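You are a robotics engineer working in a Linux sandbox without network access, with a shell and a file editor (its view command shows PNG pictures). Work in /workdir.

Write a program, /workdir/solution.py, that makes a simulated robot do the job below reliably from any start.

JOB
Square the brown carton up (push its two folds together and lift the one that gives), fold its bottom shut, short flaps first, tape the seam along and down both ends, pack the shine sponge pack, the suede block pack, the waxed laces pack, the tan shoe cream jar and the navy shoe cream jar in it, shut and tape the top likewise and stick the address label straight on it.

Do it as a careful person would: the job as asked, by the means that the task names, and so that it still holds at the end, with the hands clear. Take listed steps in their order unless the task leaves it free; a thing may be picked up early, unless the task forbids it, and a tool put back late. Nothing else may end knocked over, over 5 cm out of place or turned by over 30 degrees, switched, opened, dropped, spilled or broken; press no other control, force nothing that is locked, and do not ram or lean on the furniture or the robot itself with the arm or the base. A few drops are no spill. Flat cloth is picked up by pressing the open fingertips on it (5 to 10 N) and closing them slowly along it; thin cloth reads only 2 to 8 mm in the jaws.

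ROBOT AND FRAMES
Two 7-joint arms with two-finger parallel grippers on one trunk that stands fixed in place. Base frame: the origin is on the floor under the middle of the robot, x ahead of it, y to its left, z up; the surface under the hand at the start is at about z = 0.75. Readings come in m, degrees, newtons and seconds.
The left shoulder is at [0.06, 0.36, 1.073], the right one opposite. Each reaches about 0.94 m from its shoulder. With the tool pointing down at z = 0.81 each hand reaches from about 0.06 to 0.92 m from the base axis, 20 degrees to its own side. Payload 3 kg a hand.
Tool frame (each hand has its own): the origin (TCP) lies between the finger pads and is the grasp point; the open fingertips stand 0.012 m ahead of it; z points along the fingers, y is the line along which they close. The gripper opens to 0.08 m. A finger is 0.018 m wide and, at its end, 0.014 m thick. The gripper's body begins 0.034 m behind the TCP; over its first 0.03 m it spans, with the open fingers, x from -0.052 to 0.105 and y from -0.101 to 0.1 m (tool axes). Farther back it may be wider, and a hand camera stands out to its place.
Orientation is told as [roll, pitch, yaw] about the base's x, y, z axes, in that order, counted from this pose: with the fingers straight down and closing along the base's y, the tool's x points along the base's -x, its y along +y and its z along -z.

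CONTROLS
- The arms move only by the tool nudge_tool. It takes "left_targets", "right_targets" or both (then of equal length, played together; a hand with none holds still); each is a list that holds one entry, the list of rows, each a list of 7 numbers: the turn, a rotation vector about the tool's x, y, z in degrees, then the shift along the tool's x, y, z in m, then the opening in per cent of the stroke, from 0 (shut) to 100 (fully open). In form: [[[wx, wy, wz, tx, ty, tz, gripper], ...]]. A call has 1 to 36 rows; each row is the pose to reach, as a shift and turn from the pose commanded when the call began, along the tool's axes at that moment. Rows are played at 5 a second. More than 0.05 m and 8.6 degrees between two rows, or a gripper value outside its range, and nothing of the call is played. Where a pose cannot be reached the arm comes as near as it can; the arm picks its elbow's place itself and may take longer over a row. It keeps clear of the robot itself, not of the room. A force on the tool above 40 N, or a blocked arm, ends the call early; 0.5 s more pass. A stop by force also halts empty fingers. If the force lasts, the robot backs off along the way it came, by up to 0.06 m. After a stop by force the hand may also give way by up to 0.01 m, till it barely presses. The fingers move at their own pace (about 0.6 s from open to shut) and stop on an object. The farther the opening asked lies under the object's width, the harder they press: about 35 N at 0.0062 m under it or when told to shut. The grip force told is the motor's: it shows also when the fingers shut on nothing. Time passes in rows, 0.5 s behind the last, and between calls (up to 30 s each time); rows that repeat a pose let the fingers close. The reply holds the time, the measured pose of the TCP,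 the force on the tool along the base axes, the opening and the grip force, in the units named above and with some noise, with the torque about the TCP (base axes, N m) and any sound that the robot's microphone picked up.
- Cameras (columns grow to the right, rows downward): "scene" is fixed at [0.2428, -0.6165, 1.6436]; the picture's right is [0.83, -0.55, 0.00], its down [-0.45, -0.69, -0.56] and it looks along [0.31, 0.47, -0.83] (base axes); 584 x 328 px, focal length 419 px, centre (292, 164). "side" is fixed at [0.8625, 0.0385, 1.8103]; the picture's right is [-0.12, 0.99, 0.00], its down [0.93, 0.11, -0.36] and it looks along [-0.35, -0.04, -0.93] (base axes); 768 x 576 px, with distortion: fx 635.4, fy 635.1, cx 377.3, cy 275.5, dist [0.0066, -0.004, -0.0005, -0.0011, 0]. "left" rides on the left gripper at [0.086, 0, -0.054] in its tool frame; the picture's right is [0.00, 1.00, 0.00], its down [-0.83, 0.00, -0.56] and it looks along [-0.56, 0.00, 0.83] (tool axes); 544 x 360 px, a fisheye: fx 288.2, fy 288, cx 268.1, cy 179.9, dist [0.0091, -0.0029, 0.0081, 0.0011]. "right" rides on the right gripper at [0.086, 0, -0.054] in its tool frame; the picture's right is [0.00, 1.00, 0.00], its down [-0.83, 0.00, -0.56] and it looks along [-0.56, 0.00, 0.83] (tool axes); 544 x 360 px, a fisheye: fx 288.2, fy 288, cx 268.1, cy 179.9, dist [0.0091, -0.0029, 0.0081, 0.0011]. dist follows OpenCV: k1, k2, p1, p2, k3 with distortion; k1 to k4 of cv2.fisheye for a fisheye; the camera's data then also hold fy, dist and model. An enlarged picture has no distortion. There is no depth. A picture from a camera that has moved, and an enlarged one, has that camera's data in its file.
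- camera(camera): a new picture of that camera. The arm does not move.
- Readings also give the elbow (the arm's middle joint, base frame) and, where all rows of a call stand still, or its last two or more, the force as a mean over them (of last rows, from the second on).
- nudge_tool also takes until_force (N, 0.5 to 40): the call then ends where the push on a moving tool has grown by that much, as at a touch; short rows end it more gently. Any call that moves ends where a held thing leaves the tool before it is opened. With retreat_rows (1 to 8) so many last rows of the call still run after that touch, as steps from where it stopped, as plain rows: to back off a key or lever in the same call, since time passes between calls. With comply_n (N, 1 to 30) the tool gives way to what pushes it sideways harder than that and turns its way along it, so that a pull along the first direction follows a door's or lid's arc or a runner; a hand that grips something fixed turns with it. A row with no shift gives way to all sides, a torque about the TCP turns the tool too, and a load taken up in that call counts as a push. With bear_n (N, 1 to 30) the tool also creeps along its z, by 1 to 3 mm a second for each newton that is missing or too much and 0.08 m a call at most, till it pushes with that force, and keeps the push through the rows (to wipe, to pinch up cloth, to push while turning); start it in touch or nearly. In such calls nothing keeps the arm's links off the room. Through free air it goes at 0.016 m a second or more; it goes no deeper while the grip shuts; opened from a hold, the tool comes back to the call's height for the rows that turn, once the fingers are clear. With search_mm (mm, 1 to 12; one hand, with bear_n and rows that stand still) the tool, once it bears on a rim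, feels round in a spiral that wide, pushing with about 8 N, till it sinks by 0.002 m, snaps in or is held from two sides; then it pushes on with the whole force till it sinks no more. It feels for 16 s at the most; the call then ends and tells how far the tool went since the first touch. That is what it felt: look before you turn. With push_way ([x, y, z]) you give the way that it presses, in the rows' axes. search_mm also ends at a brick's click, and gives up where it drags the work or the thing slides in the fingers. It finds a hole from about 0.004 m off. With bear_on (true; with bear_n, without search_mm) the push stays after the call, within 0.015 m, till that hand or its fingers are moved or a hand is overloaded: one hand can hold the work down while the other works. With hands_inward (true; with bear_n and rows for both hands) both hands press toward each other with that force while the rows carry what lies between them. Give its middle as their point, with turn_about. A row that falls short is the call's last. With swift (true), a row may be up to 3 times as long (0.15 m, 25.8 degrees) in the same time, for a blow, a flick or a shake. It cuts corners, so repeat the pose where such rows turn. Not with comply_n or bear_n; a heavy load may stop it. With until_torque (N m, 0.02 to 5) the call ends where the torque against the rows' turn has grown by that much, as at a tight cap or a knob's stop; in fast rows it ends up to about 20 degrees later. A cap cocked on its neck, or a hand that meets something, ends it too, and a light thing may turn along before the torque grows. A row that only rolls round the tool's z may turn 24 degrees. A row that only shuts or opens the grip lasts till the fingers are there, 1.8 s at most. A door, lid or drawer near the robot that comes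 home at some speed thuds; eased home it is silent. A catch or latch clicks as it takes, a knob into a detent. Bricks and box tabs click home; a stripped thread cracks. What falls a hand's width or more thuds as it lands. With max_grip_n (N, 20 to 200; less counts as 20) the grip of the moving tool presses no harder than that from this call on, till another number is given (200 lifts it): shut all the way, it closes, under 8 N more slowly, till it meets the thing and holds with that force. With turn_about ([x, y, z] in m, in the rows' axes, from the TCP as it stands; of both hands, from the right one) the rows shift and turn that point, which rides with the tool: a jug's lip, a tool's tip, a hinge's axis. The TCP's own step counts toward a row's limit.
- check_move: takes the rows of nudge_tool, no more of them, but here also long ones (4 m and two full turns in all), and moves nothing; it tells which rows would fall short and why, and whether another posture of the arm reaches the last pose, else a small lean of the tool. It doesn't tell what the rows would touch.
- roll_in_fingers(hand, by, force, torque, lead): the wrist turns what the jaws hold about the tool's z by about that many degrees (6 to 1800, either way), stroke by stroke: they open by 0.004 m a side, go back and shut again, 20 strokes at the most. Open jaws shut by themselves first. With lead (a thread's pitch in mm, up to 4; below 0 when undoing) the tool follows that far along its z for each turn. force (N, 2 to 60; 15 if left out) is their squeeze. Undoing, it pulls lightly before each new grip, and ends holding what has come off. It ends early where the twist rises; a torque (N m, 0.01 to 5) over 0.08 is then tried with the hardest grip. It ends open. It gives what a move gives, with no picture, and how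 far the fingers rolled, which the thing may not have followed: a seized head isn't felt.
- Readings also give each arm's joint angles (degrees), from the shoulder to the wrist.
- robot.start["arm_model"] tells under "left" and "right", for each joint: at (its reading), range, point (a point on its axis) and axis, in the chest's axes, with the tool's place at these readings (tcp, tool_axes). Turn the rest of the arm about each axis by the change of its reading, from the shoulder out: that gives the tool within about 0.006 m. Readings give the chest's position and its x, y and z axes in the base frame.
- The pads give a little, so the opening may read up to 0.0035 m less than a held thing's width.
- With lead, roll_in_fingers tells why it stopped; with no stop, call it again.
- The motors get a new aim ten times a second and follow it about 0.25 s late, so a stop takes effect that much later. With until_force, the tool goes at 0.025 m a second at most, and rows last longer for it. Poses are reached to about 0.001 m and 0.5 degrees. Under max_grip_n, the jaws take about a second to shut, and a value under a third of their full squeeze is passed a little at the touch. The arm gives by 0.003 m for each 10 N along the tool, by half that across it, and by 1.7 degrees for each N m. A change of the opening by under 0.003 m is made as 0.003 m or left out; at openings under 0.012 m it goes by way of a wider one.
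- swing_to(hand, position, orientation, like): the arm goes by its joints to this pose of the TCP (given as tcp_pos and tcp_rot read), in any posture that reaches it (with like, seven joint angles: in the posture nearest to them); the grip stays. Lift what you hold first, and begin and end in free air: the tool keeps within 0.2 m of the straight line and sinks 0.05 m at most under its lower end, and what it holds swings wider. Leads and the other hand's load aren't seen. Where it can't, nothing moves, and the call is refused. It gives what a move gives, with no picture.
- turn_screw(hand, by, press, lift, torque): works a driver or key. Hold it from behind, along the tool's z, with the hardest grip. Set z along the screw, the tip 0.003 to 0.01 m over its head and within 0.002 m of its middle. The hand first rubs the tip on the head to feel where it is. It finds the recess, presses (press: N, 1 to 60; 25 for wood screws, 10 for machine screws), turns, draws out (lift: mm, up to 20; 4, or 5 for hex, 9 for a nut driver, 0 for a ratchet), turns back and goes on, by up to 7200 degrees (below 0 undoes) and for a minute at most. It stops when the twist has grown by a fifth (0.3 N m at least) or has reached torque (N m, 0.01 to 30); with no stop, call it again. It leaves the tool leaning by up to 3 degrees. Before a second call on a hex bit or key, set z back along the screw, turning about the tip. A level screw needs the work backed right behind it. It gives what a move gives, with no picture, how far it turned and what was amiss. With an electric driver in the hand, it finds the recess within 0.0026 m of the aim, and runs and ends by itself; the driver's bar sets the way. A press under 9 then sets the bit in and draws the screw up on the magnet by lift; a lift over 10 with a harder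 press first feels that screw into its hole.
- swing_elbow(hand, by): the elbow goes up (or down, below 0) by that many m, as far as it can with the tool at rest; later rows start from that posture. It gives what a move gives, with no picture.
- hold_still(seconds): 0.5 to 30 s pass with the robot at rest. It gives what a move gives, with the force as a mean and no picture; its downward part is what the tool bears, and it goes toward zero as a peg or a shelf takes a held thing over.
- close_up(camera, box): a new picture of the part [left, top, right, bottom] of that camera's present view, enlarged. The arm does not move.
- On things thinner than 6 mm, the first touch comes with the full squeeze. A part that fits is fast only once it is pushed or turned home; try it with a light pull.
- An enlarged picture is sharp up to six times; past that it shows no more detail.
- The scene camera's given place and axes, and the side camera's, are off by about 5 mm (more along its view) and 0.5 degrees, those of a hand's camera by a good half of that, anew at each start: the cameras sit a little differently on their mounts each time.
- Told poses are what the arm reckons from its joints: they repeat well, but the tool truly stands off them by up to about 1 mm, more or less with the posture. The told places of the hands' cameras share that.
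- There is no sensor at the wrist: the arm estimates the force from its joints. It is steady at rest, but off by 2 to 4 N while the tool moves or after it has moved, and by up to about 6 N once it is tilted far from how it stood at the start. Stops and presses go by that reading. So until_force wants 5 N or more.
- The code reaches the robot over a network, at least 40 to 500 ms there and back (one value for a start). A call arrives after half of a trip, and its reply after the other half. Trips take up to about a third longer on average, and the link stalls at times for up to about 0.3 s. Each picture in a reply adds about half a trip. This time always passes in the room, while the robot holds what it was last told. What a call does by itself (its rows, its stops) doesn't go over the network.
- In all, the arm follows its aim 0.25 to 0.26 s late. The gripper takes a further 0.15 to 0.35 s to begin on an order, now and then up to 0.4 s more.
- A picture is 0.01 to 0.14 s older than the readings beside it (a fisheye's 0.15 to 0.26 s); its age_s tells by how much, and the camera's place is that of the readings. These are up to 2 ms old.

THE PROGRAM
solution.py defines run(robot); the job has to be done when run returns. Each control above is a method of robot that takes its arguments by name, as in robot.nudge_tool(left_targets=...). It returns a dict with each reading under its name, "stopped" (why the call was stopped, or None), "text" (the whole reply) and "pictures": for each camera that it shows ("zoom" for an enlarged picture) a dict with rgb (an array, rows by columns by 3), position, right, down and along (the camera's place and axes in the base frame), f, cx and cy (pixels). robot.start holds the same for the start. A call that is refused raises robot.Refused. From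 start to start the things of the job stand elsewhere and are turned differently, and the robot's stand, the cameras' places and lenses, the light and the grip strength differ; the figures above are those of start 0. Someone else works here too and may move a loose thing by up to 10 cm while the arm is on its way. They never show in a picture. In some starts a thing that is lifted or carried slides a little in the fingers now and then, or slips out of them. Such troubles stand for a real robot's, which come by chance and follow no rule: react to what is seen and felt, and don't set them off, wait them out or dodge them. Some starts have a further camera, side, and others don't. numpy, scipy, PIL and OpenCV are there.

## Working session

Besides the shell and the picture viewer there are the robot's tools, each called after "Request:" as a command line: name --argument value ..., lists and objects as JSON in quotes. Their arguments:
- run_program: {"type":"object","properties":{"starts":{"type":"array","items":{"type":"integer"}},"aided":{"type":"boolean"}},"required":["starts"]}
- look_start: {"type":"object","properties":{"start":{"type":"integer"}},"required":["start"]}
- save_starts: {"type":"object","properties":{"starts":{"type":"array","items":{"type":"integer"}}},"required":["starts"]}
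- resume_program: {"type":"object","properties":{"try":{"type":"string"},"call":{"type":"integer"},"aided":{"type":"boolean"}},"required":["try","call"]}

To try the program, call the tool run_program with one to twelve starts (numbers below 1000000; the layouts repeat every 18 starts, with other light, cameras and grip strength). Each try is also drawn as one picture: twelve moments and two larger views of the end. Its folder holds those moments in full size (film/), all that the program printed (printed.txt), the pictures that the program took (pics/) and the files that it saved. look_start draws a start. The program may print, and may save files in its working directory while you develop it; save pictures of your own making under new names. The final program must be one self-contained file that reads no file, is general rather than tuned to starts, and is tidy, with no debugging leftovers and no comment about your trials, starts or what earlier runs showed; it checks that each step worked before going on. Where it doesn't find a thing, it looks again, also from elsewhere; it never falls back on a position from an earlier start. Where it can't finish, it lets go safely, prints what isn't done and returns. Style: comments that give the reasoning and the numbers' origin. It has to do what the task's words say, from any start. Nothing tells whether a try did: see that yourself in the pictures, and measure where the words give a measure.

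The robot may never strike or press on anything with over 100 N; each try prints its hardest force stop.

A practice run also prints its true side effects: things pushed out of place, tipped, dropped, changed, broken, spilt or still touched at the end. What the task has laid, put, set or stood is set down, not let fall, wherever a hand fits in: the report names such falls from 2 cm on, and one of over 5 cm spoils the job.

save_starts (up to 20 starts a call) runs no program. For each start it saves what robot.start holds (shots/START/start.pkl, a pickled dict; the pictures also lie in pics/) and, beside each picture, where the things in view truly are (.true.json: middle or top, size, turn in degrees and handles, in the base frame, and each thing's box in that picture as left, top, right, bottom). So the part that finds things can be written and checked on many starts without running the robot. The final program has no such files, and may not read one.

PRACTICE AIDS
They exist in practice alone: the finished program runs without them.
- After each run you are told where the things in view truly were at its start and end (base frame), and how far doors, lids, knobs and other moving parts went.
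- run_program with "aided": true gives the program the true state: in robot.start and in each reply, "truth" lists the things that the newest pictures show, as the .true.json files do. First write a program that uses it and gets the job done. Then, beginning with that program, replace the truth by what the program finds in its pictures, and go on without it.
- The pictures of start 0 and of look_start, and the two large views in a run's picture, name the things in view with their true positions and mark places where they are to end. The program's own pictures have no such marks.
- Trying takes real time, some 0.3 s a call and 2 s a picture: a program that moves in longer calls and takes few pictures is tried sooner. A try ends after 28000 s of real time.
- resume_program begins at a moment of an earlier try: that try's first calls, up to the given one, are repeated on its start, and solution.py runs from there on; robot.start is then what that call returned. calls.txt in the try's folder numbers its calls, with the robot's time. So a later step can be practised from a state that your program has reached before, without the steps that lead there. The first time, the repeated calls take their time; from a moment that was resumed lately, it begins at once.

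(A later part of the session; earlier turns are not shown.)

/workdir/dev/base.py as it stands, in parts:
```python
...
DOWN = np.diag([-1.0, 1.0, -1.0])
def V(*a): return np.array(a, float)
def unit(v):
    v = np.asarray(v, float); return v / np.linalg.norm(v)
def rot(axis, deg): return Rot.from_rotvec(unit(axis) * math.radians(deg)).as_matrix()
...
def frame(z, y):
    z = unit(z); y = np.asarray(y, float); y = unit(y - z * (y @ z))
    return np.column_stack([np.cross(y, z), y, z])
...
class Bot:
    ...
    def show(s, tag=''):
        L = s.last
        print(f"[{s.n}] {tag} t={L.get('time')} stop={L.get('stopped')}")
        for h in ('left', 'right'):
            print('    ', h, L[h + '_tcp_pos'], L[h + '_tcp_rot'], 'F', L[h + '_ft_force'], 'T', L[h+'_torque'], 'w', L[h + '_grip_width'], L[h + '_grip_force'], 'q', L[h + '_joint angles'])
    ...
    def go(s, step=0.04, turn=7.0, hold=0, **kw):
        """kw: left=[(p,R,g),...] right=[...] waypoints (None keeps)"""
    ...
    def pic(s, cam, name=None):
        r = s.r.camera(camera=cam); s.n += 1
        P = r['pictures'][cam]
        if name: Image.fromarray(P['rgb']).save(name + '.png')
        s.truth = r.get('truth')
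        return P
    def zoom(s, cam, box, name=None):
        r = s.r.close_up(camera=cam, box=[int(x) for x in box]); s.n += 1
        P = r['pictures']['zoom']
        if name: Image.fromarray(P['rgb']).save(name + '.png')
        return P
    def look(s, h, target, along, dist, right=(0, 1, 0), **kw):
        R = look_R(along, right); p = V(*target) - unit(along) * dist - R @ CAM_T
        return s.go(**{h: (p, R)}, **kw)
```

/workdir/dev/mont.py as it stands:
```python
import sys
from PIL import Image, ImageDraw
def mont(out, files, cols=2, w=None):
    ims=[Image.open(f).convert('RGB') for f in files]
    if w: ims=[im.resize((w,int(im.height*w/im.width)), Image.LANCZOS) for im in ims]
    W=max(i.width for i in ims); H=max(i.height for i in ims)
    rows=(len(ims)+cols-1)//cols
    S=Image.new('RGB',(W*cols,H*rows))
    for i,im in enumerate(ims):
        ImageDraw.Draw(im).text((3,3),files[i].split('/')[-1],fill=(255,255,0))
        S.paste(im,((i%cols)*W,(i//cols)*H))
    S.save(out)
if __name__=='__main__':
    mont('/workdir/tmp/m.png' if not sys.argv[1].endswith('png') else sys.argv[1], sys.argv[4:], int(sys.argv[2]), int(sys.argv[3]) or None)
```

View /workdir/tmp/a.png

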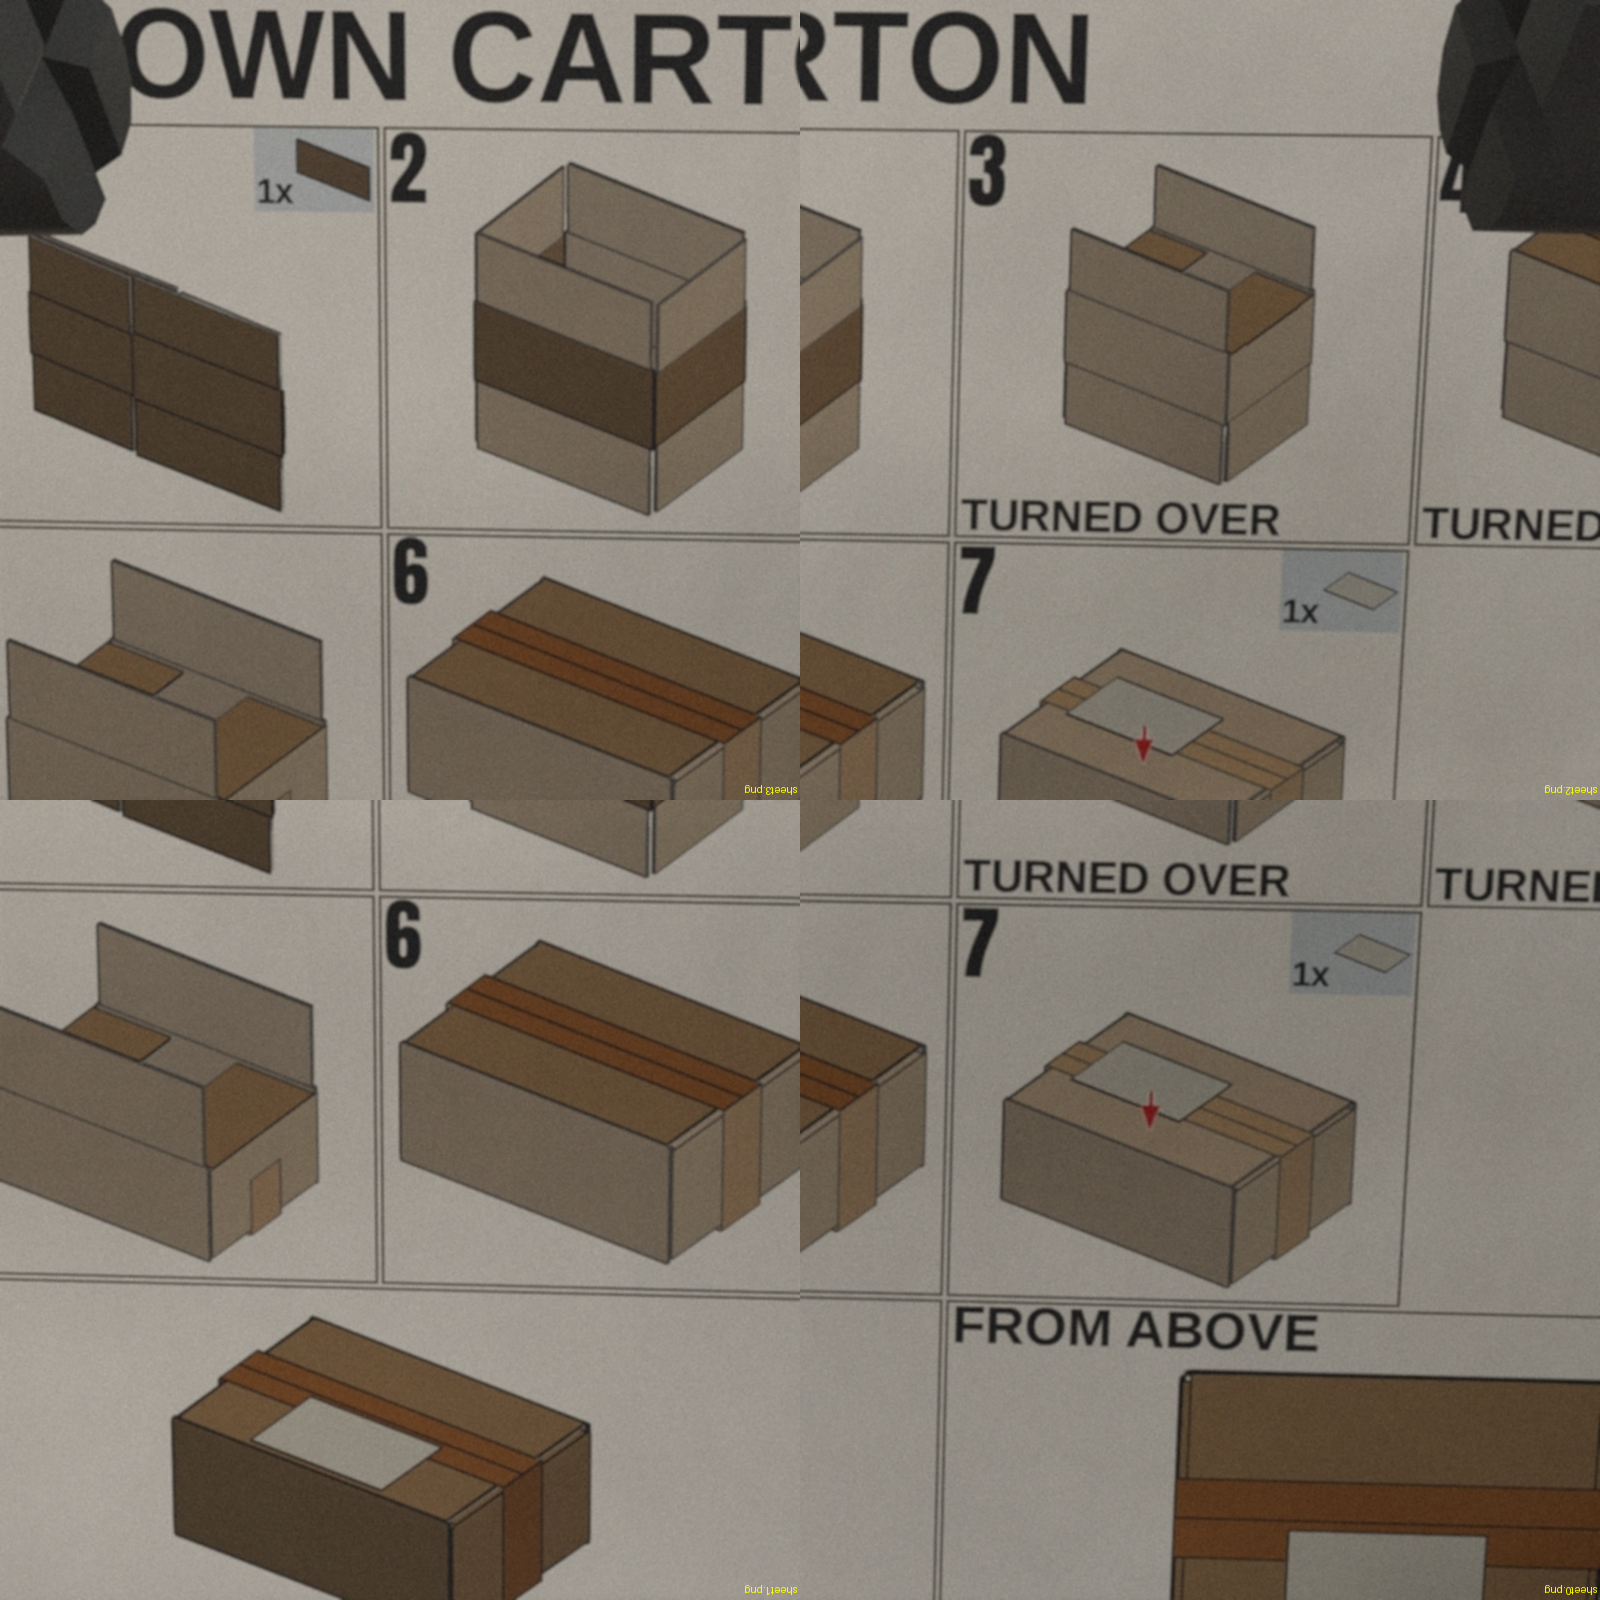

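View /workdir/tmp/b.png

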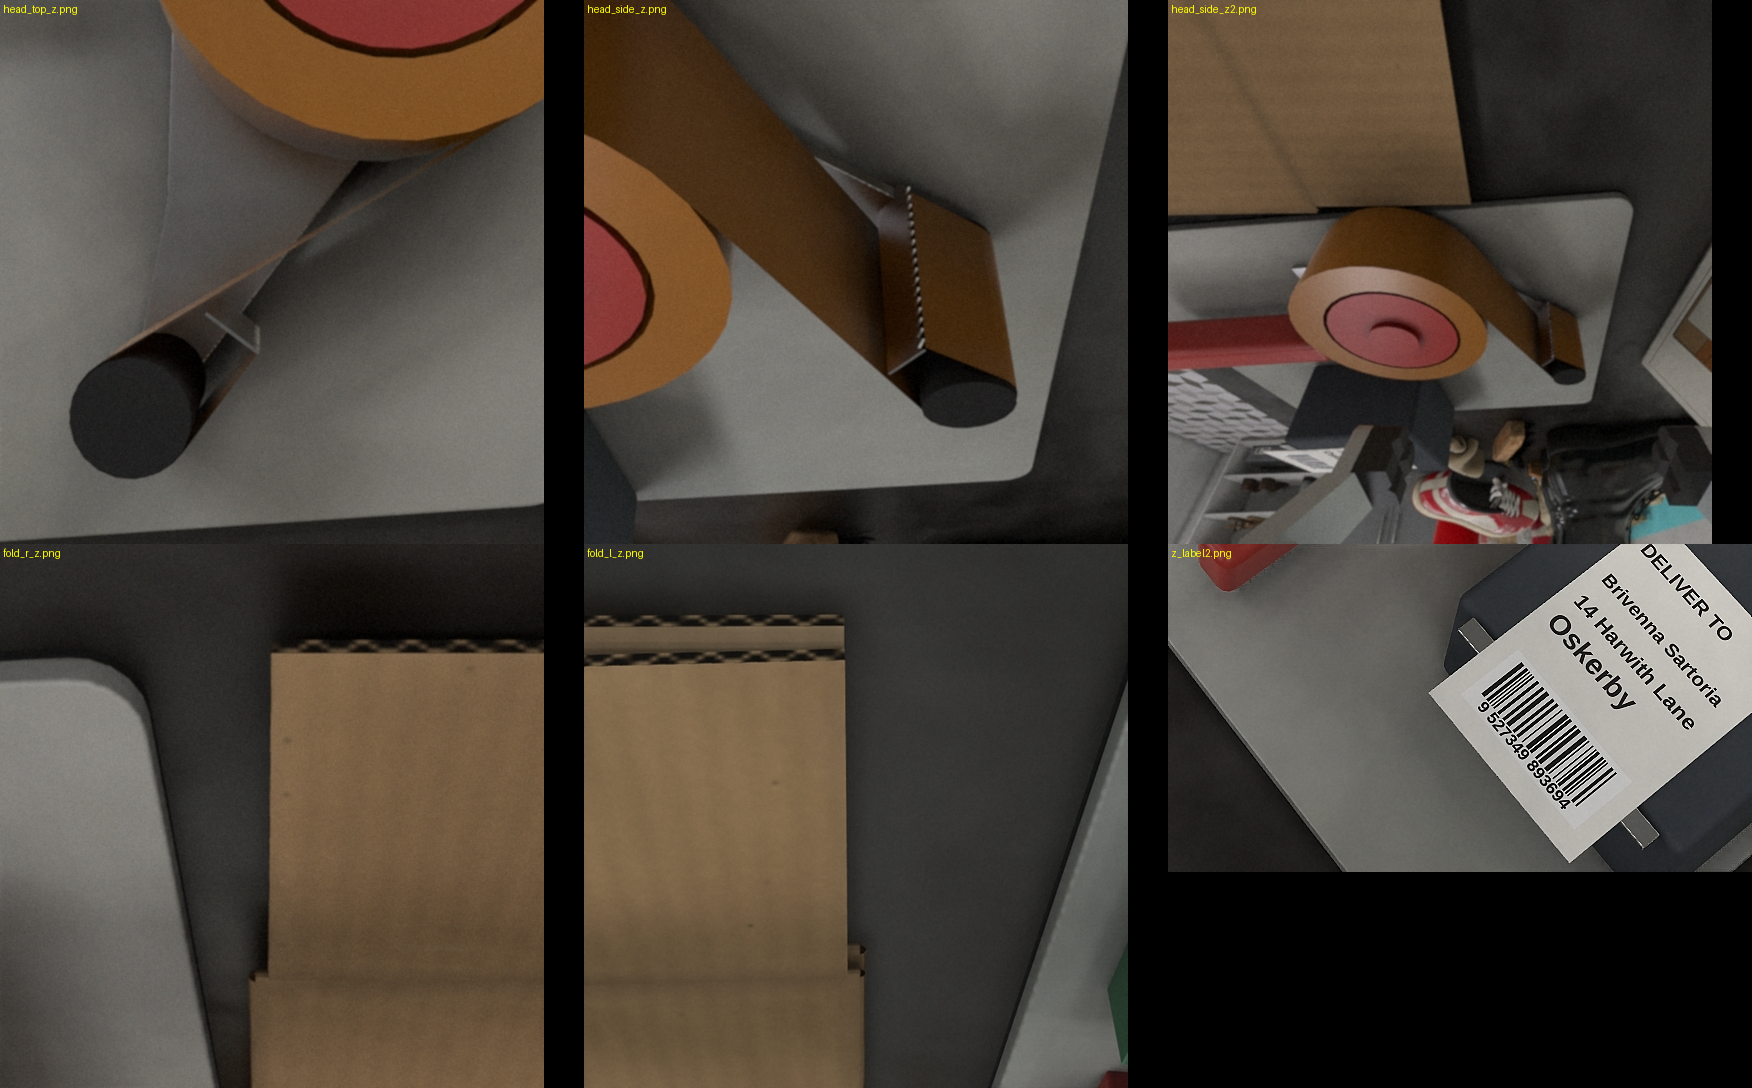

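```bash
cd /workdir; pip list 2>/dev/null; cat > dev/e3.py <<'E'
import pickle
def run(robot):
    b = Bot(robot)
    # right hand posed in front of the left camera
    b.go(right=(V(0.55,-0.15,1.05), DOWN))
    b.look('left', (0.55,-0.15,1.13), (0,-1,0), 0.42, right=(1,0,0)); b.show()
    P=b.pic('left','h0'); P=b.zoom('left',[170,80,370,280],'h1'); pickle.dump(P,open('h1.pkl','wb'))
    b.go(right=(V(0.55,-0.15,1.05), rot((0,0,1),-90)@DOWN)); b.show()
    P=b.zoom('left',[170,80,370,280],'h2'); pickle.dump(P,open('h2.pkl','wb'))
    b.go(right=(None, None, 0), hold=5); b.show()
    P=b.zoom('left',[220,170,320,270],'h3'); pickle.dump(P,open('h3.pkl','wb'))
    b.go(right=(V(0.55,-0.15,1.05), frame((0,1,0),(1,0,0)),100)); b.show()
    P=b.zoom('left',[150,110,390,350],'h4'); pickle.dump(P,open('h4.pkl','wb'))
    t=time.time()
    print(b.go(right=(None, None, 100))['truth'])
E
cat dev/base.py dev/e3.py > solution.py
```

```text
(no output)
```

Request:
run_program --starts '[0]' --aided true

```text
start 0: the program ran to its end; ended at 19 s after 11 calls; force stops 0; side effects: none; picture: runs/004_start0/film.png
truly, at the start (base frame, m): brown carton middle [0.531, 0.048, 0.752], turned -90.0 degrees; shine sponge pack middle [0.551, 0.28, 0.777], turned -97.0 degrees; brown carton inside top [0.487, 0.048, 0.838], turned -90.0 degrees; suede block pack middle [0.553, 0.385, 0.772], turned -1.0 degrees; waxed laces pack middle [0.443, 0.245, 0.77], turned -4.0 degrees; tan shoe cream jar middle [0.434, 0.404, 0.779], turned -94.0 degrees; navy shoe cream jar middle [0.428, 0.324, 0.779], turned -94.0 degrees; address label middle [0.522, -0.466, 0.834], turned -86.0 degrees; order board middle [0.496, 0.324, 0.754], turned -94.0 degrees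; brown carton back wall middle [0.532, -0.122, 0.762], turned to 178.0 degrees (shut 90.0, open 0.0); brown carton back top flap middle [0.626, -0.121, 0.762], turned to 0.0 degrees (shut 90.0, open 0.0); brown carton back bottom flap middle [0.438, -0.122, 0.762], turned to 0.0 degrees (shut 90.0, open 0.0); red tape gun middle [0.585, -0.304, 0.788], turned 4.0 degrees; brown carton front top flap middle [0.625, 0.049, 0.752], turned to 0.0 degrees (shut 90.0, open 0.0); brown carton left bottom flap middle [0.441, 0.083, 0.759], turned to 0.0 degrees (shut 90.0, open 0.0); brown carton left wall middle [0.531, 0.083, 0.759], turned to 2.0 degrees (shut 90.0, open 0.0)
truly, at the end (base frame, m): shine sponge pack middle [0.551, 0.28, 0.777], turned -97.0 degrees; brown carton inside top [0.487, 0.048, 0.838], turned -90.0 degrees; suede block pack middle [0.553, 0.385, 0.772], turned -1.0 degrees; waxed laces pack middle [0.443, 0.245, 0.77], turned -4.0 degrees; tan shoe cream jar middle [0.434, 0.404, 0.779], turned -94.0 degrees; navy shoe cream jar middle [0.428, 0.324, 0.779], turned -94.0 degrees; address label middle [0.522, -0.466, 0.834], turned -86.0 degrees; brown carton back wall middle [0.532, -0.122, 0.762], turned to 178.0 degrees (shut 90.0, open 0.0); brown carton back top flap middle [0.626, -0.121, 0.762], turned to 0.0 degrees (shut 90.0, open 0.0); red tape gun middle [0.585, -0.304, 0.788], turned 4.0 degrees; brown carton back bottom flap middle [0.438, -0.122, 0.762], turned to 0.0 degrees (shut 90.0, open 0.0); brown carton front top flap middle [0.625, 0.049, 0.752], turned to 0.0 degrees (shut 90.0, open 0.0); brown carton left wall middle [0.531, 0.083, 0.759], turned to 2.0 degrees (shut 90.0, open 0.0); brown carton front bottom flap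 middle [0.438, 0.048, 0.752], turned to 0.0 degrees (shut 90.0, open 0.0); brown carton left top flap middle [0.621, 0.084, 0.759], turned to 0.0 degrees (shut 90.0, open 0.0); tape gun board middle [0.592, -0.389, 0.754], turned -86.0 degrees
truly, parts that move: brown carton back wall turns from 90 (shut) to 0 (open) degrees: 178 at the start, 178 to 178 on the way, 178 at the end; brown carton back top flap turns from 90 (shut) to 0 (open) degrees: 0 at the start, 0 to 0 on the way, 0 at the end; brown carton back bottom flap turns from 90 (shut) to 0 (open) degrees: 0 at the start, 0 to 0 on the way, 0 at the end; brown carton front top flap turns from 90 (shut) to 0 (open) degrees: 0 at the start, 0 to 0 on the way, 0 at the end; brown carton left bottom flap turns from 90 (shut) to 0 (open) degrees: 0 at the start, 0 to 0 on the way, 0 at the end; brown carton left wall turns from 90 (shut) to 0 (open) degrees: 2 at the start, 2 to 2 on the way, 2 at the end; brown carton front bottom flap turns from 90 (shut) to 0 (open) degrees: 0 at the start, 0 to 0 on the way, 0 at the end; brown carton left top flap turns from 90 (shut) to 0 (open) degrees: 0 at the start, 0 to 0 on the way, 0 at the end
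2], 'size': [0.07, 0.04, 0.026], 'yaw': -1.0, 'tilt': 0, 'foot_top_z': [0.759, 0.785]}, {'name': 'waxed laces pack', 'centre': [0.443, 0.245, 0.77], 'size': [0.09, 0.03, 0.022], 'yaw': -4.0, 'tilt': 0, 'foot_top_z': [0.759, 0.781]}, {'name': 'tan shoe cream jar', 'centre': [0.434, 0.404, 0.779], 'size': [0.049, 0.049, 0.04], 'yaw': -94.0, 'tilt': 0, 'foot_top_z': [0.759, 0.799]}, {'name': 'navy shoe cream jar', 'centre': [0.428, 0.324, 0.779], 'size': [0.049, 0.049, 0.04], 'yaw': -94.0, 'tilt': 0, 'foot_top_z': [0.759, 0.799]}, {'name': 'address label', 'centre': [0.522, -0.466, 0.834], 'size': [0.076, 0.114, 0.0], 'yaw': -86.0, 'tilt': 0, 'foot_top_z': [0.833, 0.835]}, {'name': 'brown carton back wall', 'centre': [0.532, -0.122, 0.762], 'moves': 'turns', 'axis': [-1.0, 0.0, 0.0], 'pivot': [0.532, -0.242, 0.76], 'now': 178.0, 'shut_open': [90.0, 0.0]}, {'name': 'brown carton back top flap', 'centre': [0.626, -0.121, 0.762], 'handles': [[0.66, -0.121, 0.762]], 'moves': 'turns', 'axis': [0.0, 1.0, 0.0], 'pivot': [0.582, -0.121, 0.762], 'now': 0.0, 'shut_open': [90.0, 0.0]}, {'name': 'red tape gun', 'centre': [0.585, -0.304, 0.788], 'size': [0.307, 0.125, 0.058], 'yaw': 4.0, 'tilt': 0, 'foot_top_z': [0.759, 0.817], 'handles': [[0.493, -0.328, 0.788]]}, {'name': 'brown carton back bottom flap', 'centre': [0.438, -0.122, 0.762], 'handles': [[0.403, -0.161, 0.762]], 'moves': 'turns', 'axis': [0.0, -1.0, 0.0], 'pivot': [0.481, -0.122, 0.762], 'now': 0.0, 'shut_open': [90.0, 0.0]}, {'name': 'brown carton front top flap', 'centre': [0.625, 0.049, 0.752], 'handles': [[0.66, 0.049, 0.752]], 'moves': 'turns', 'axis': [0.0, -1.0, 0.0], 'pivot': [0.582, 0.048, 0.752], 'now': 0.0, 'shut_open': [90.0, 0.0]}, {'name': 'brown carton left wall', 'centre': [0.531, 0.083, 0.759], 'moves': 'turns',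 'axis': [-1.0, 0.0, 0.0], 'pivot': [0.532, -0.002, 0.76], 'now': 2.0, 'shut_open': [90.0, 0.0]}, {'name': 'brown carton front bottom flap', 'centre': [0.438, 0.048, 0.752], 'handles': [[0.403, 0.087, 0.752]], 'moves': 'turns', 'axis': [0.0, 1.0, 0.0], 'pivot': [0.481, 0.048, 0.752], 'now': 0.0, 'shut_open': [90.0, 0.0]}, {'name': 'brown carton left top flap', 'centre': [0.621, 0.084, 0.759], 'handles': [[0.656, 0.084, 0.759]], 'moves': 'turns', 'axis': [0.0, 1.0, -0.03], 'pivot': [0.578, 0.084, 0.759], 'now': 0.0, 'shut_open': [90.0, 0.0]}, {'name': 'tape gun board', 'centre': [0.592, -0.389, 0.754], 'size': [0.28, 0.36, 0.009], 'yaw': -86.0, 'tilt': 0, 'foot_top_z': [0.75, 0.759]}]
```

```bash
cd /workdir; R=$(ls -d runs/* | tail -1); python3 dev/mont.py tmp/a.png 2 800 $R/h[1-4].png
```

```text
(no output)
```

View /workdir/tmp/a.png

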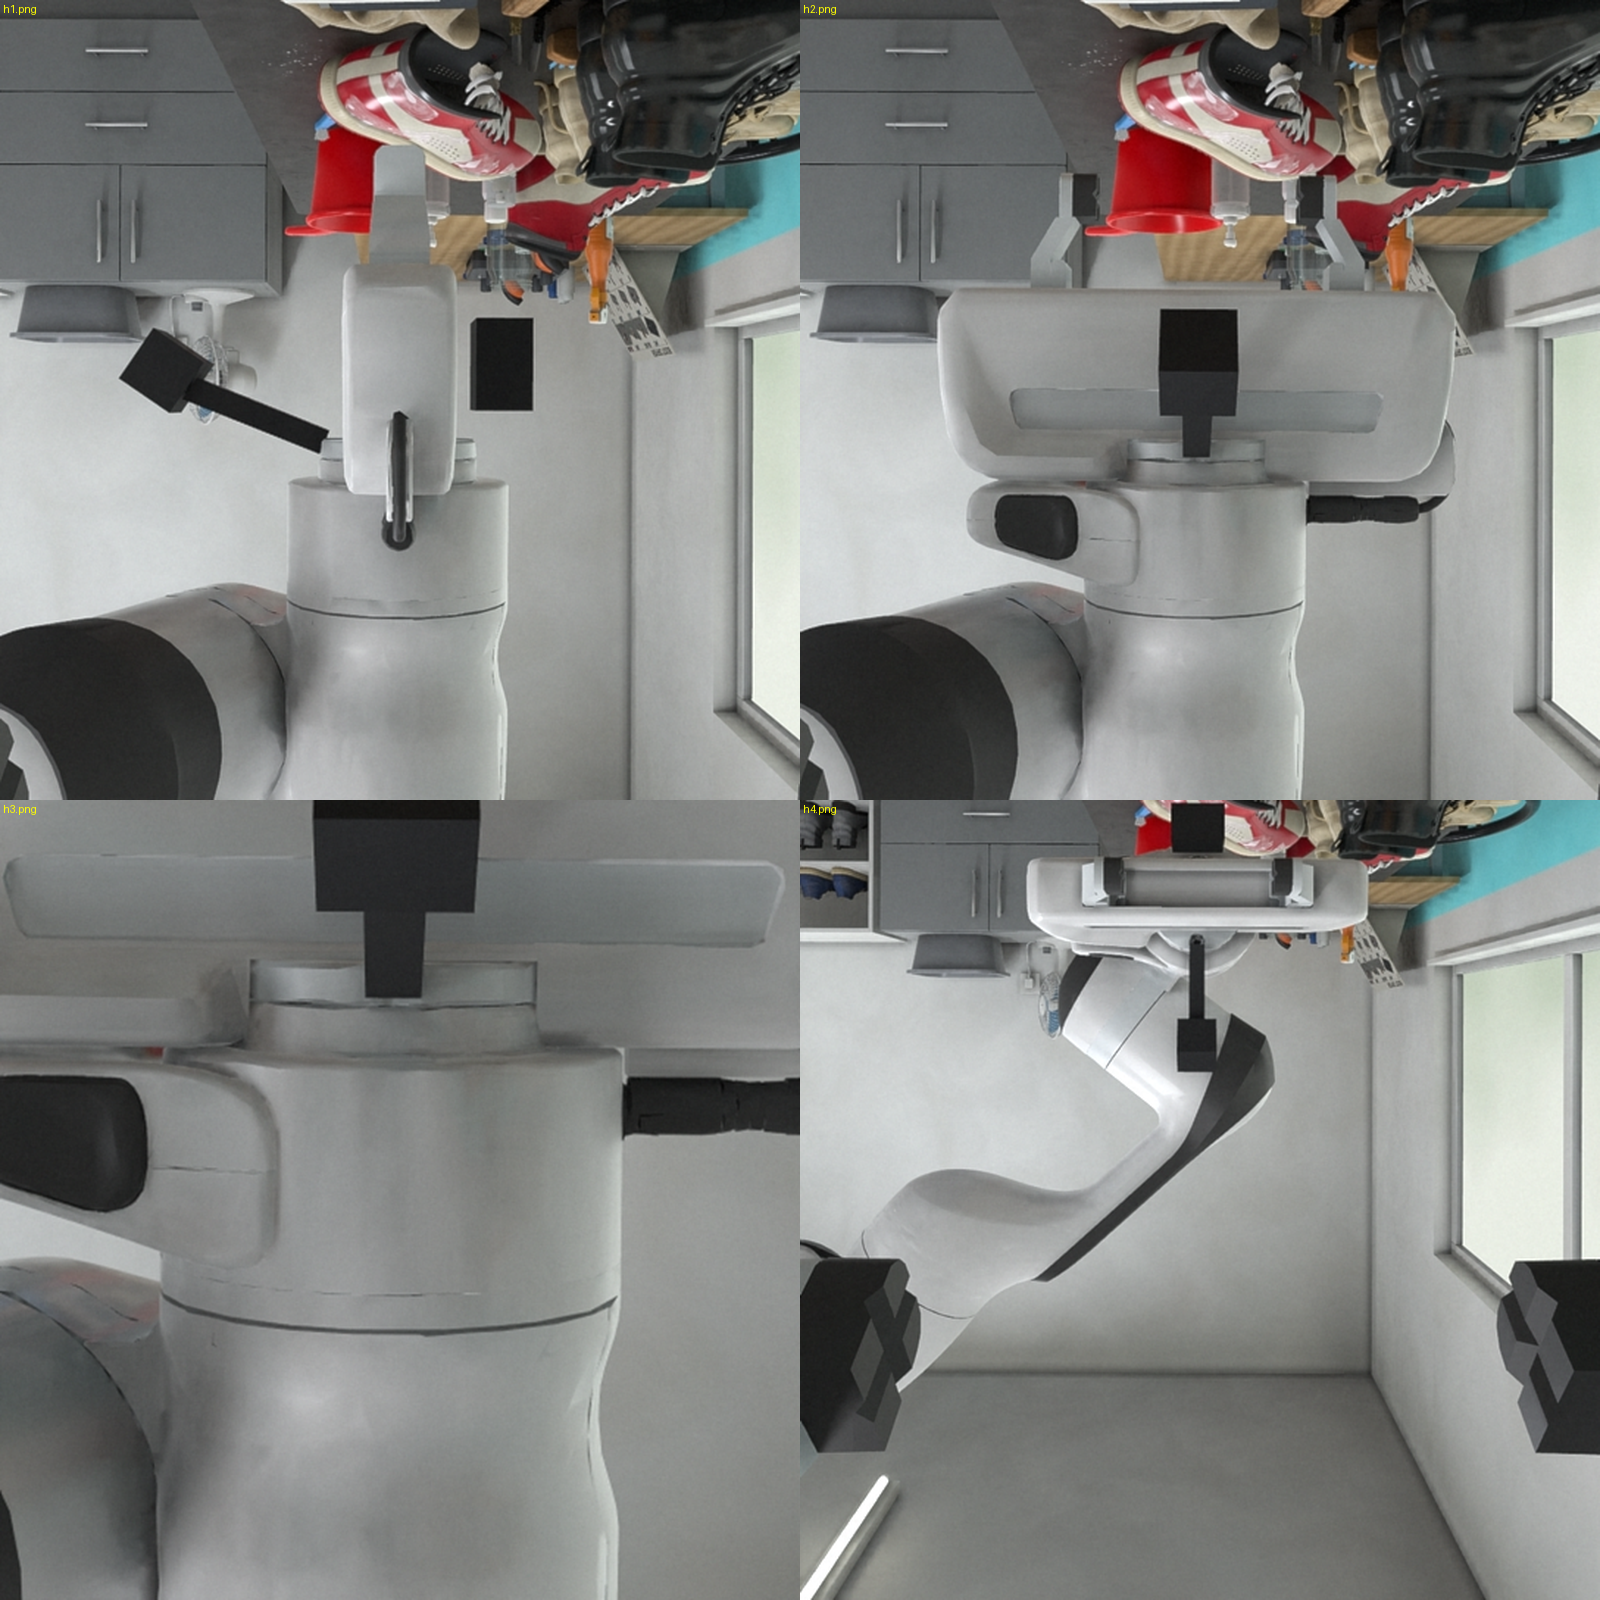

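```bash
cd /workdir; cat >> dev/base.py <<'E'
    def tr(s, cam='side', name=None, keys=('carton',)):
        s.pic(cam, name)
        T = {t['name']: t for t in (s.truth or [])}
        out = []
        for n, t in T.items():
            if any(k in n for k in keys):
                n = n.replace('brown carton', 'C')
                if 'now' in t: out.append(f"{n}={t['now']:.0f}")
                else: out.append(f"{n}@{t.get('centre', t.get('top'))} yaw{t.get('yaw')} tilt{t.get('tilt')}")
        print(f'[{s.n}] truth:', '; '.join(out))
        return T
Z = V(0, 0, 1)
def truth0(robot): return {t['name']: t for t in robot.start['truth']}
def hand(z, cam):
    """tool frame with fingers along z and the camera side (tool x) toward cam"""
    z = unit(z); x = np.asarray(cam, float); x = unit(x - z * (x @ z))
    return np.column_stack([x, np.cross(z, x), z])
E
cat > dev/e4.py <<'E'
def run(robot):
    b = Bot(robot); T = truth0(robot)
    c = V(*T['brown carton']['centre']); a = math.radians(T['brown carton']['yaw'] + 180)
    e = V(math.cos(a), math.sin(a), 0); f = np.cross(e, Z)
    c[2] = 0.75
    RL = hand(-Z, e); RR = hand(-Z, e)
    pl = c + e * (0.12 + 0.009 + 0.012) + Z * 0.014
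    pr = c - e * (0.29 + 0.009 + 0.012) + Z * 0.014
    b.go(left=(pl + Z * 0.12, RL, 60), right=(pr + Z * 0.12, RR, 60)); b.show()
    b.go(left=(pl,), right=(pr,), step=0.02); b.show()
    b.go(left=(pl - e * 0.011,), right=(pr + e * 0.013,), step=0.005); b.show()
    b.tr('side', 's1')
    piv = c - e * 0.12 + Z * 0.002
    def fold(th): return piv + 0.17 * (-e * math.cos(math.radians(th)) + Z * math.sin(math.radians(th)))
    off = b.p['right'] - fold(2)
    for lo, hi in ((2, 20), (20, 45)):
        b.go(right=[(fold(t) + off,) for t in np.linspace(lo, hi, 8)[1:]]); b.show()
        b.tr('scene', f's{hi}')
    b.go(left=[(b.p['left'] + e * 0.02,), (b.p['left'] + e * 0.02 + Z * 0.2,)]); b.show()
    b.tr('scene', 's3')
    b.go(right=[(b.p['right'] - e * 0.08,), (b.p['right'] - e * 0.08 + Z * 0.1,)], step=0.02); b.show()
    b.tr('scene', 's4')
E
cat dev/base.py dev/e4.py > solution.py
```

```text
(no output)
```

Request:
run_program --starts '[1]' --aided true

```text
start 1: the program ran to its end; ended at 18 s after 12 calls; force stops 2, the hardest at 47 N; side effects: none; picture: runs/005_start1/film.png
truly, at the start (base frame, m): brown carton middle [0.641, -0.054, 0.752], turned -88.0 degrees; shine sponge pack middle [0.649, 0.208, 0.777], turned -94.0 degrees; brown carton inside top [0.597, -0.055, 0.838], turned -88.0 degrees; suede block pack middle [0.645, 0.313, 0.772], turned 2.0 degrees; waxed laces pack middle [0.543, 0.167, 0.77], turned -1.0 degrees; tan shoe cream jar middle [0.525, 0.325, 0.779], turned -91.0 degrees; navy shoe cream jar middle [0.524, 0.245, 0.779], turned -91.0 degrees; address label middle [0.597, -0.584, 0.834], turned -90.0 degrees; brown carton back wall middle [0.647, -0.223, 0.762], turned to 178.0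 degrees (shut 90.0, open 0.0); brown carton back bottom flap middle [0.553, -0.226, 0.762], turned to 0.0 degrees (shut 90.0, open 0.0); brown carton back top flap middle [0.74, -0.221, 0.762], turned to 0.0 degrees (shut 90.0, open 0.0); red tape gun middle [0.672, -0.427, 0.788], turned 0.0 degrees; order board middle [0.592, 0.249, 0.754], turned -91.0 degrees; brown carton front bottom flap middle [0.547, -0.057, 0.752], turned to 0.0 degrees (shut 90.0, open 0.0); brown carton left wall middle [0.64, -0.019, 0.759], turned to 2.0 degrees (shut 90.0, open 0.0); brown carton left bottom flap middle [0.55, -0.021, 0.759], turned to 0.0 degrees (shut 90.0, open 0.0)
truly, at the end (base frame, m): brown carton middle [0.641, -0.054, 0.752], turned -88.0 degrees; shine sponge pack middle [0.649, 0.208, 0.777], turned -94.0 degrees; brown carton inside top [0.597, -0.055, 0.838], turned -88.0 degrees; suede block pack middle [0.645, 0.313, 0.772], turned 2.0 degrees; waxed laces pack middle [0.543, 0.167, 0.77], turned -1.0 degrees; tan shoe cream jar middle [0.525, 0.325, 0.779], turned -91.0 degrees; navy shoe cream jar middle [0.524, 0.245, 0.779], turned -91.0 degrees; address label middle [0.597, -0.584, 0.834], turned -90.0 degrees; red tape gun middle [0.671, -0.429, 0.788], turned -3.0 degrees; brown carton left wall middle [0.64, -0.019, 0.759], turned to 2.0 degrees (shut 90.0, open 0.0); brown carton left bottom flap middle [0.55, -0.021, 0.759], turned to 0.0 degrees (shut 90.0, open 0.0); brown carton left top flap middle [0.73, -0.016, 0.759], turned to 0.0 degrees (shut 90.0, open 0.0); order board middle [0.592, 0.249, 0.754], turned -91.0 degrees; black polish lid middle [0.81, 0.11, 0.764], turned -80.0 degrees; black polish tin middle [0.81, 0.11, 0.758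], turned -80.0 degrees; canvas white lid middle [0.8, 0.21, 0.764], turned -105.0 degrees
truly, parts that move: brown carton back wall turns from 90 (shut) to 0 (open) degrees: 178 at the start, 178 to 178 on the way, 178 at the end; brown carton back bottom flap turns from 90 (shut) to 0 (open) degrees: 0 at the start, 0 to 0 on the way, 0 at the end; brown carton back top flap turns from 90 (shut) to 0 (open) degrees: 0 at the start, 0 to 0 on the way, 0 at the end; brown carton front bottom flap turns from 90 (shut) to 0 (open) degrees: 0 at the start, 0 to 0 on the way, 0 at the end; brown carton left wall turns from 90 (shut) to 0 (open) degrees: 2 at the start, 2 to 2 on the way, 2 at the end; brown carton left bottom flap turns from 90 (shut) to 0 (open) degrees: 0 at the start, 0 to 0 on the way, 0 at the end; brown carton left top flap turns from 90 (shut) to 0 (open) degrees: 0 at the start, 0 to 0 on the way, 0 at the end; brown carton front top flap turns from 90 (shut) to 0 (open) degrees: 0 at the start, 0 to 0 on the way, 0 at the end
 36.2, -53.5]
     right [0.6566, -0.3556, 0.8127] [3.6, -0.5, -87.0] F [3.0, -0.6, 0.1] T [0.01, 0.34, 0.03] w 0.0479 0.0 q [8.1, 30.5, -7.2, 119.4, 7.1, 26.8, 82.7]
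[4] truth: C@[0.641, -0.054, 0.752] yaw-88.0 tilt0; C inside@[0.597, -0.055, 0.838] yaw-88.0 tiltNone; C left wall=2; C left bottom flap=0; C left top flap=0; C back wall=178; C back top flap=0; C front bottom flap=0
[5]  t=9.8 stop=None
     left [0.6365, 0.0828, 0.7932] [-0.1, 0.1, -87.9] F [0.4, -0.3, 2.9] T [0.09, 0.1, 0.09] w 0.0479 0.1 q [13.5, 40.0, 12.6, 105.4, -13.7, 36.2, -53.5]
     right [0.6564, -0.346, 0.8672] [3.1, -0.3, -87.1] F [0.2, -1.2, -0.5] T [0.15, -0.01, -0.02] w 0.0479 0.0 q [9.8, 24.0, -8.4, 119.7, 5.7, 33.5, 84.6]
[6] truth: C@[0.641, -0.054, 0.752] yaw-88.0 tilt0; C inside@[0.597, -0.055, 0.838] yaw-88.0 tiltNone; C left wall=2; C left bottom flap=0; C left top flap=0; C back wall=178; C front bottom flap=0; C front top flap=0
[7]  t=12.5 stop=None
     left [0.6365, 0.0827, 0.7932] [-0.1, 0.1, -87.9] F [0.5, -0.3, 2.6] T [0.08, 0.1, 0.1] w 0.0479 0.1 q [13.5, 40.0, 12.6, 105.4, -13.7, 36.2, -53.5]
     right [0.6554, -0.3066, 0.9291] [3.1, -0.3, -87.1] F [1.4, -3.1, -1.6] T [0.26, 0.29, 0.02] w 0.0479 0.2 q [13.6, 17.5, -8.6, 118.7, 3.3, 41.0, 90.1]
[8] truth: C@[0.641, -0.054, 0.752] yaw-88.0 tilt0; C inside@[0.597, -0.055, 0.838] yaw-88.0 tiltNone; C left wall=2; C left bottom flap=0; C left top flap=0; C front bottom flap=0; C front top flap=0
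[9]  t=14.9 stop=None
     left [0.6355, 0.1034, 0.9931] [-0.1, 0.1, -87.9] F [1.0, 0.9, 2.9] T [-0.17, 0.17, -0.01] w 0.0479 0.1 q [8.0, 19.2, 17.6, 105.6, -6.9, 56.4, -59.4]
     right [0.6556, -0.3065, 0.9289] [3.1, -0.3, -87.1] F [1.5, -3.7, -0.8] T [0.28, 0.1, 0.01] w 0.0479 0.1 q [13.6, 17.5, -8.6, 118.7, 3.3, 41.0, 90.1]
[10] truth: C@[0.641, -0.054, 0.752] yaw-88.0 tilt0; C inside@[0.597, -0.055, 0.838] yaw-88.0 tiltNone; C back wall=178; C back top flap=0; C back bottom flap=0; C left wall=2; C left bottom flap=0; C left top flap=0
[11]  t=18.0 stop=None
     left [0.6357, 0.1032, 0.9929] [-0.1, 0.1, -87.9] F [-0.2, 0.8, 1.9] T [-0.06, 0.14, -0.01] w 0.0479 0.0 q [8.0, 19.3, 17.5, 105.5, -6.9, 56.4, -59.4]
     right [0.6583, -0.3865, 1.0286] [3.3, -0.4, -87.1] F [2.3, -2.0, -0.8] T [0.3, 0.34, 0.02] w 0.0479 0.2 q [8.6, 9.5, -11.6, 113.9, 2.3, 53.4, 83.0]
[12] truth: C@[0.641, -0.054, 0.752] yaw-88.0 tilt0; C inside@[0.597, -0.055, 0.838] yaw-88.0 tiltNone; C left wall=2; C left bottom flap=0; C left top flap=0
```

```bash
cd /workdir; R=$(ls -d runs/* | tail -1); cat $R/printed.txt | cut -c1-400; python3 dev/mont.py tmp/a.png 2 800 $R/s20.png $R/s45.png $R/s3.png $R/s4.png
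```

```text
[1]  t=3.3 stop=None
     left [0.6366, 0.087, 0.8845] [-0.1, 0.1, -88.1] F [1.0, 0.9, 1.8] T [-0.01, 0.14, -0.05] w 0.0479 0.0 q [11.6, 29.7, 14.9, 107.0, -10.5, 44.8, -56.1]
     right [0.6518, -0.3653, 0.8843] [0.0, 0.1, -88.0] F [1.8, -0.4, 0.3] T [0.12, 0.11, 0.08] w 0.0479 0.0 q [7.7, 22.4, -8.4, 118.2, 5.2, 39.8, 84.0]
[2]  t=5.1 stop=stopped in row 6 (right hand): the force on the tool passed its limit at 40 N (the readings are from after the stop); the commanded pose is now the measured one
     left [0.6364, 0.0878, 0.8071] [-0.2, 0.1, -87.9] F [0.1, -0.8, 0.9] T [0.07, -0.09, 0.05] w 0.0479 0.0 q [12.9, 38.0, 12.9, 106.4, -13.2, 37.3, -54.1]
     right [0.6547, -0.3583, 0.8187] [1.2, 0.0, -87.1] F [0.6, 1.3, 3.2] T [-0.14, 0.23, 0.14] w 0.0475 0.0 q [7.5, 30.1, -7.1, 118.1, 6.9, 31.0, 82.5]
[3]  t=7.0 stop=stopped in row 6 (right hand): the force on the tool passed its limit at 47 N (the readings are from after the stop); the commanded pose is now the measured one
     left [0.6369, 0.0829, 0.7926] [-0.1, 0.1, -87.9] F [1.8, -0.5, 1.4] T [0.01, 0.18, 0.02] w 0.0479 0.1 q [13.5, 40.0, 12.6, 105.4, -13.7, 36.2, -53.5]
     right [0.6566, -0.3556, 0.8127] [3.6, -0.5, -87.0] F [3.0, -0.6, 0.1] T [0.01, 0.34, 0.03] w 0.0479 0.0 q [8.1, 30.5, -7.2, 119.4, 7.1, 26.8, 82.7]
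[4] truth: C@[0.641, -0.054, 0.752] yaw-88.0 tilt0; C inside@[0.597, -0.055, 0.838] yaw-88.0 tiltNone; C left wall=2; C left bottom flap=0; C left top flap=0; C back wall=178; C back top flap=0; C front bottom flap=0
[5]  t=9.8 stop=None
     left [0.6365, 0.0828, 0.7932] [-0.1, 0.1, -87.9] F [0.4, -0.3, 2.9] T [0.09, 0.1, 0.09] w 0.0479 0.1 q [13.5, 40.0, 12.6, 105.4, -13.7, 36.2, -53.5]
     right [0.6564, -0.346, 0.8672] [3.1, -0.3, -87.1] F [0.2, -1.2, -0.5] T [0.15, -0.01, -0.02] w 0.0479 0.0 q [9.8, 24.0, -8.4, 119.7, 5.7, 33.5, 84.6]
[6] truth: C@[0.641, -0.054, 0.752] yaw-88.0 tilt0; C inside@[0.597, -0.055, 0.838] yaw-88.0 tiltNone; C left wall=2; C left bottom flap=0; C left top flap=0; C back wall=178; C front bottom flap=0; C front top flap=0
[7]  t=12.5 stop=None
     left [0.6365, 0.0827, 0.7932] [-0.1, 0.1, -87.9] F [0.5, -0.3, 2.6] T [0.08, 0.1, 0.1] w 0.0479 0.1 q [13.5, 40.0, 12.6, 105.4, -13.7, 36.2, -53.5]
     right [0.6554, -0.3066, 0.9291] [3.1, -0.3, -87.1] F [1.4, -3.1, -1.6] T [0.26, 0.29, 0.02] w 0.0479 0.2 q [13.6, 17.5, -8.6, 118.7, 3.3, 41.0, 90.1]
[8] truth: C@[0.641, -0.054, 0.752] yaw-88.0 tilt0; C inside@[0.597, -0.055, 0.838] yaw-88.0 tiltNone; C left wall=2; C left bottom flap=0; C left top flap=0; C front bottom flap=0; C front top flap=0
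[9]  t=14.9 stop=None
     left [0.6355, 0.1034, 0.9931] [-0.1, 0.1, -87.9] F [1.0, 0.9, 2.9] T [-0.17, 0.17, -0.01] w 0.0479 0.1 q [8.0, 19.2, 17.6, 105.6, -6.9, 56.4, -59.4]
     right [0.6556, -0.3065, 0.9289] [3.1, -0.3, -87.1] F [1.5, -3.7, -0.8] T [0.28, 0.1, 0.01] w 0.0479 0.1 q [13.6, 17.5, -8.6, 118.7, 3.3, 41.0, 90.1]
[10] truth: C@[0.641, -0.054, 0.752] yaw-88.0 tilt0; C inside@[0.597, -0.055, 0.838] yaw-88.0 tiltNone; C back wall=178; C back top flap=0; C back bottom flap=0; C left wall=2; C left bottom flap=0; C left top flap=0
[11]  t=18.0 stop=None
     left [0.6357, 0.1032, 0.9929] [-0.1, 0.1, -87.9] F [-0.2, 0.8, 1.9] T [-0.06, 0.14, -0.01] w 0.0479 0.0 q [8.0, 19.3, 17.5, 105.5, -6.9, 56.4, -59.4]
     right [0.6583, -0.3865, 1.0286] [3.3, -0.4, -87.1] F [2.3, -2.0, -0.8] T [0.3, 0.34, 0.02] w 0.0479 0.2 q [8.6, 9.5, -11.6, 113.9, 2.3, 53.4, 83.0]
[12] truth: C@[0.641, -0.054, 0.752] yaw-88.0 tilt0; C inside@[0.597, -0.055, 0.838] yaw-88.0 tiltNone; C left wall=2; C left bottom flap=0; C left top flap=0
```

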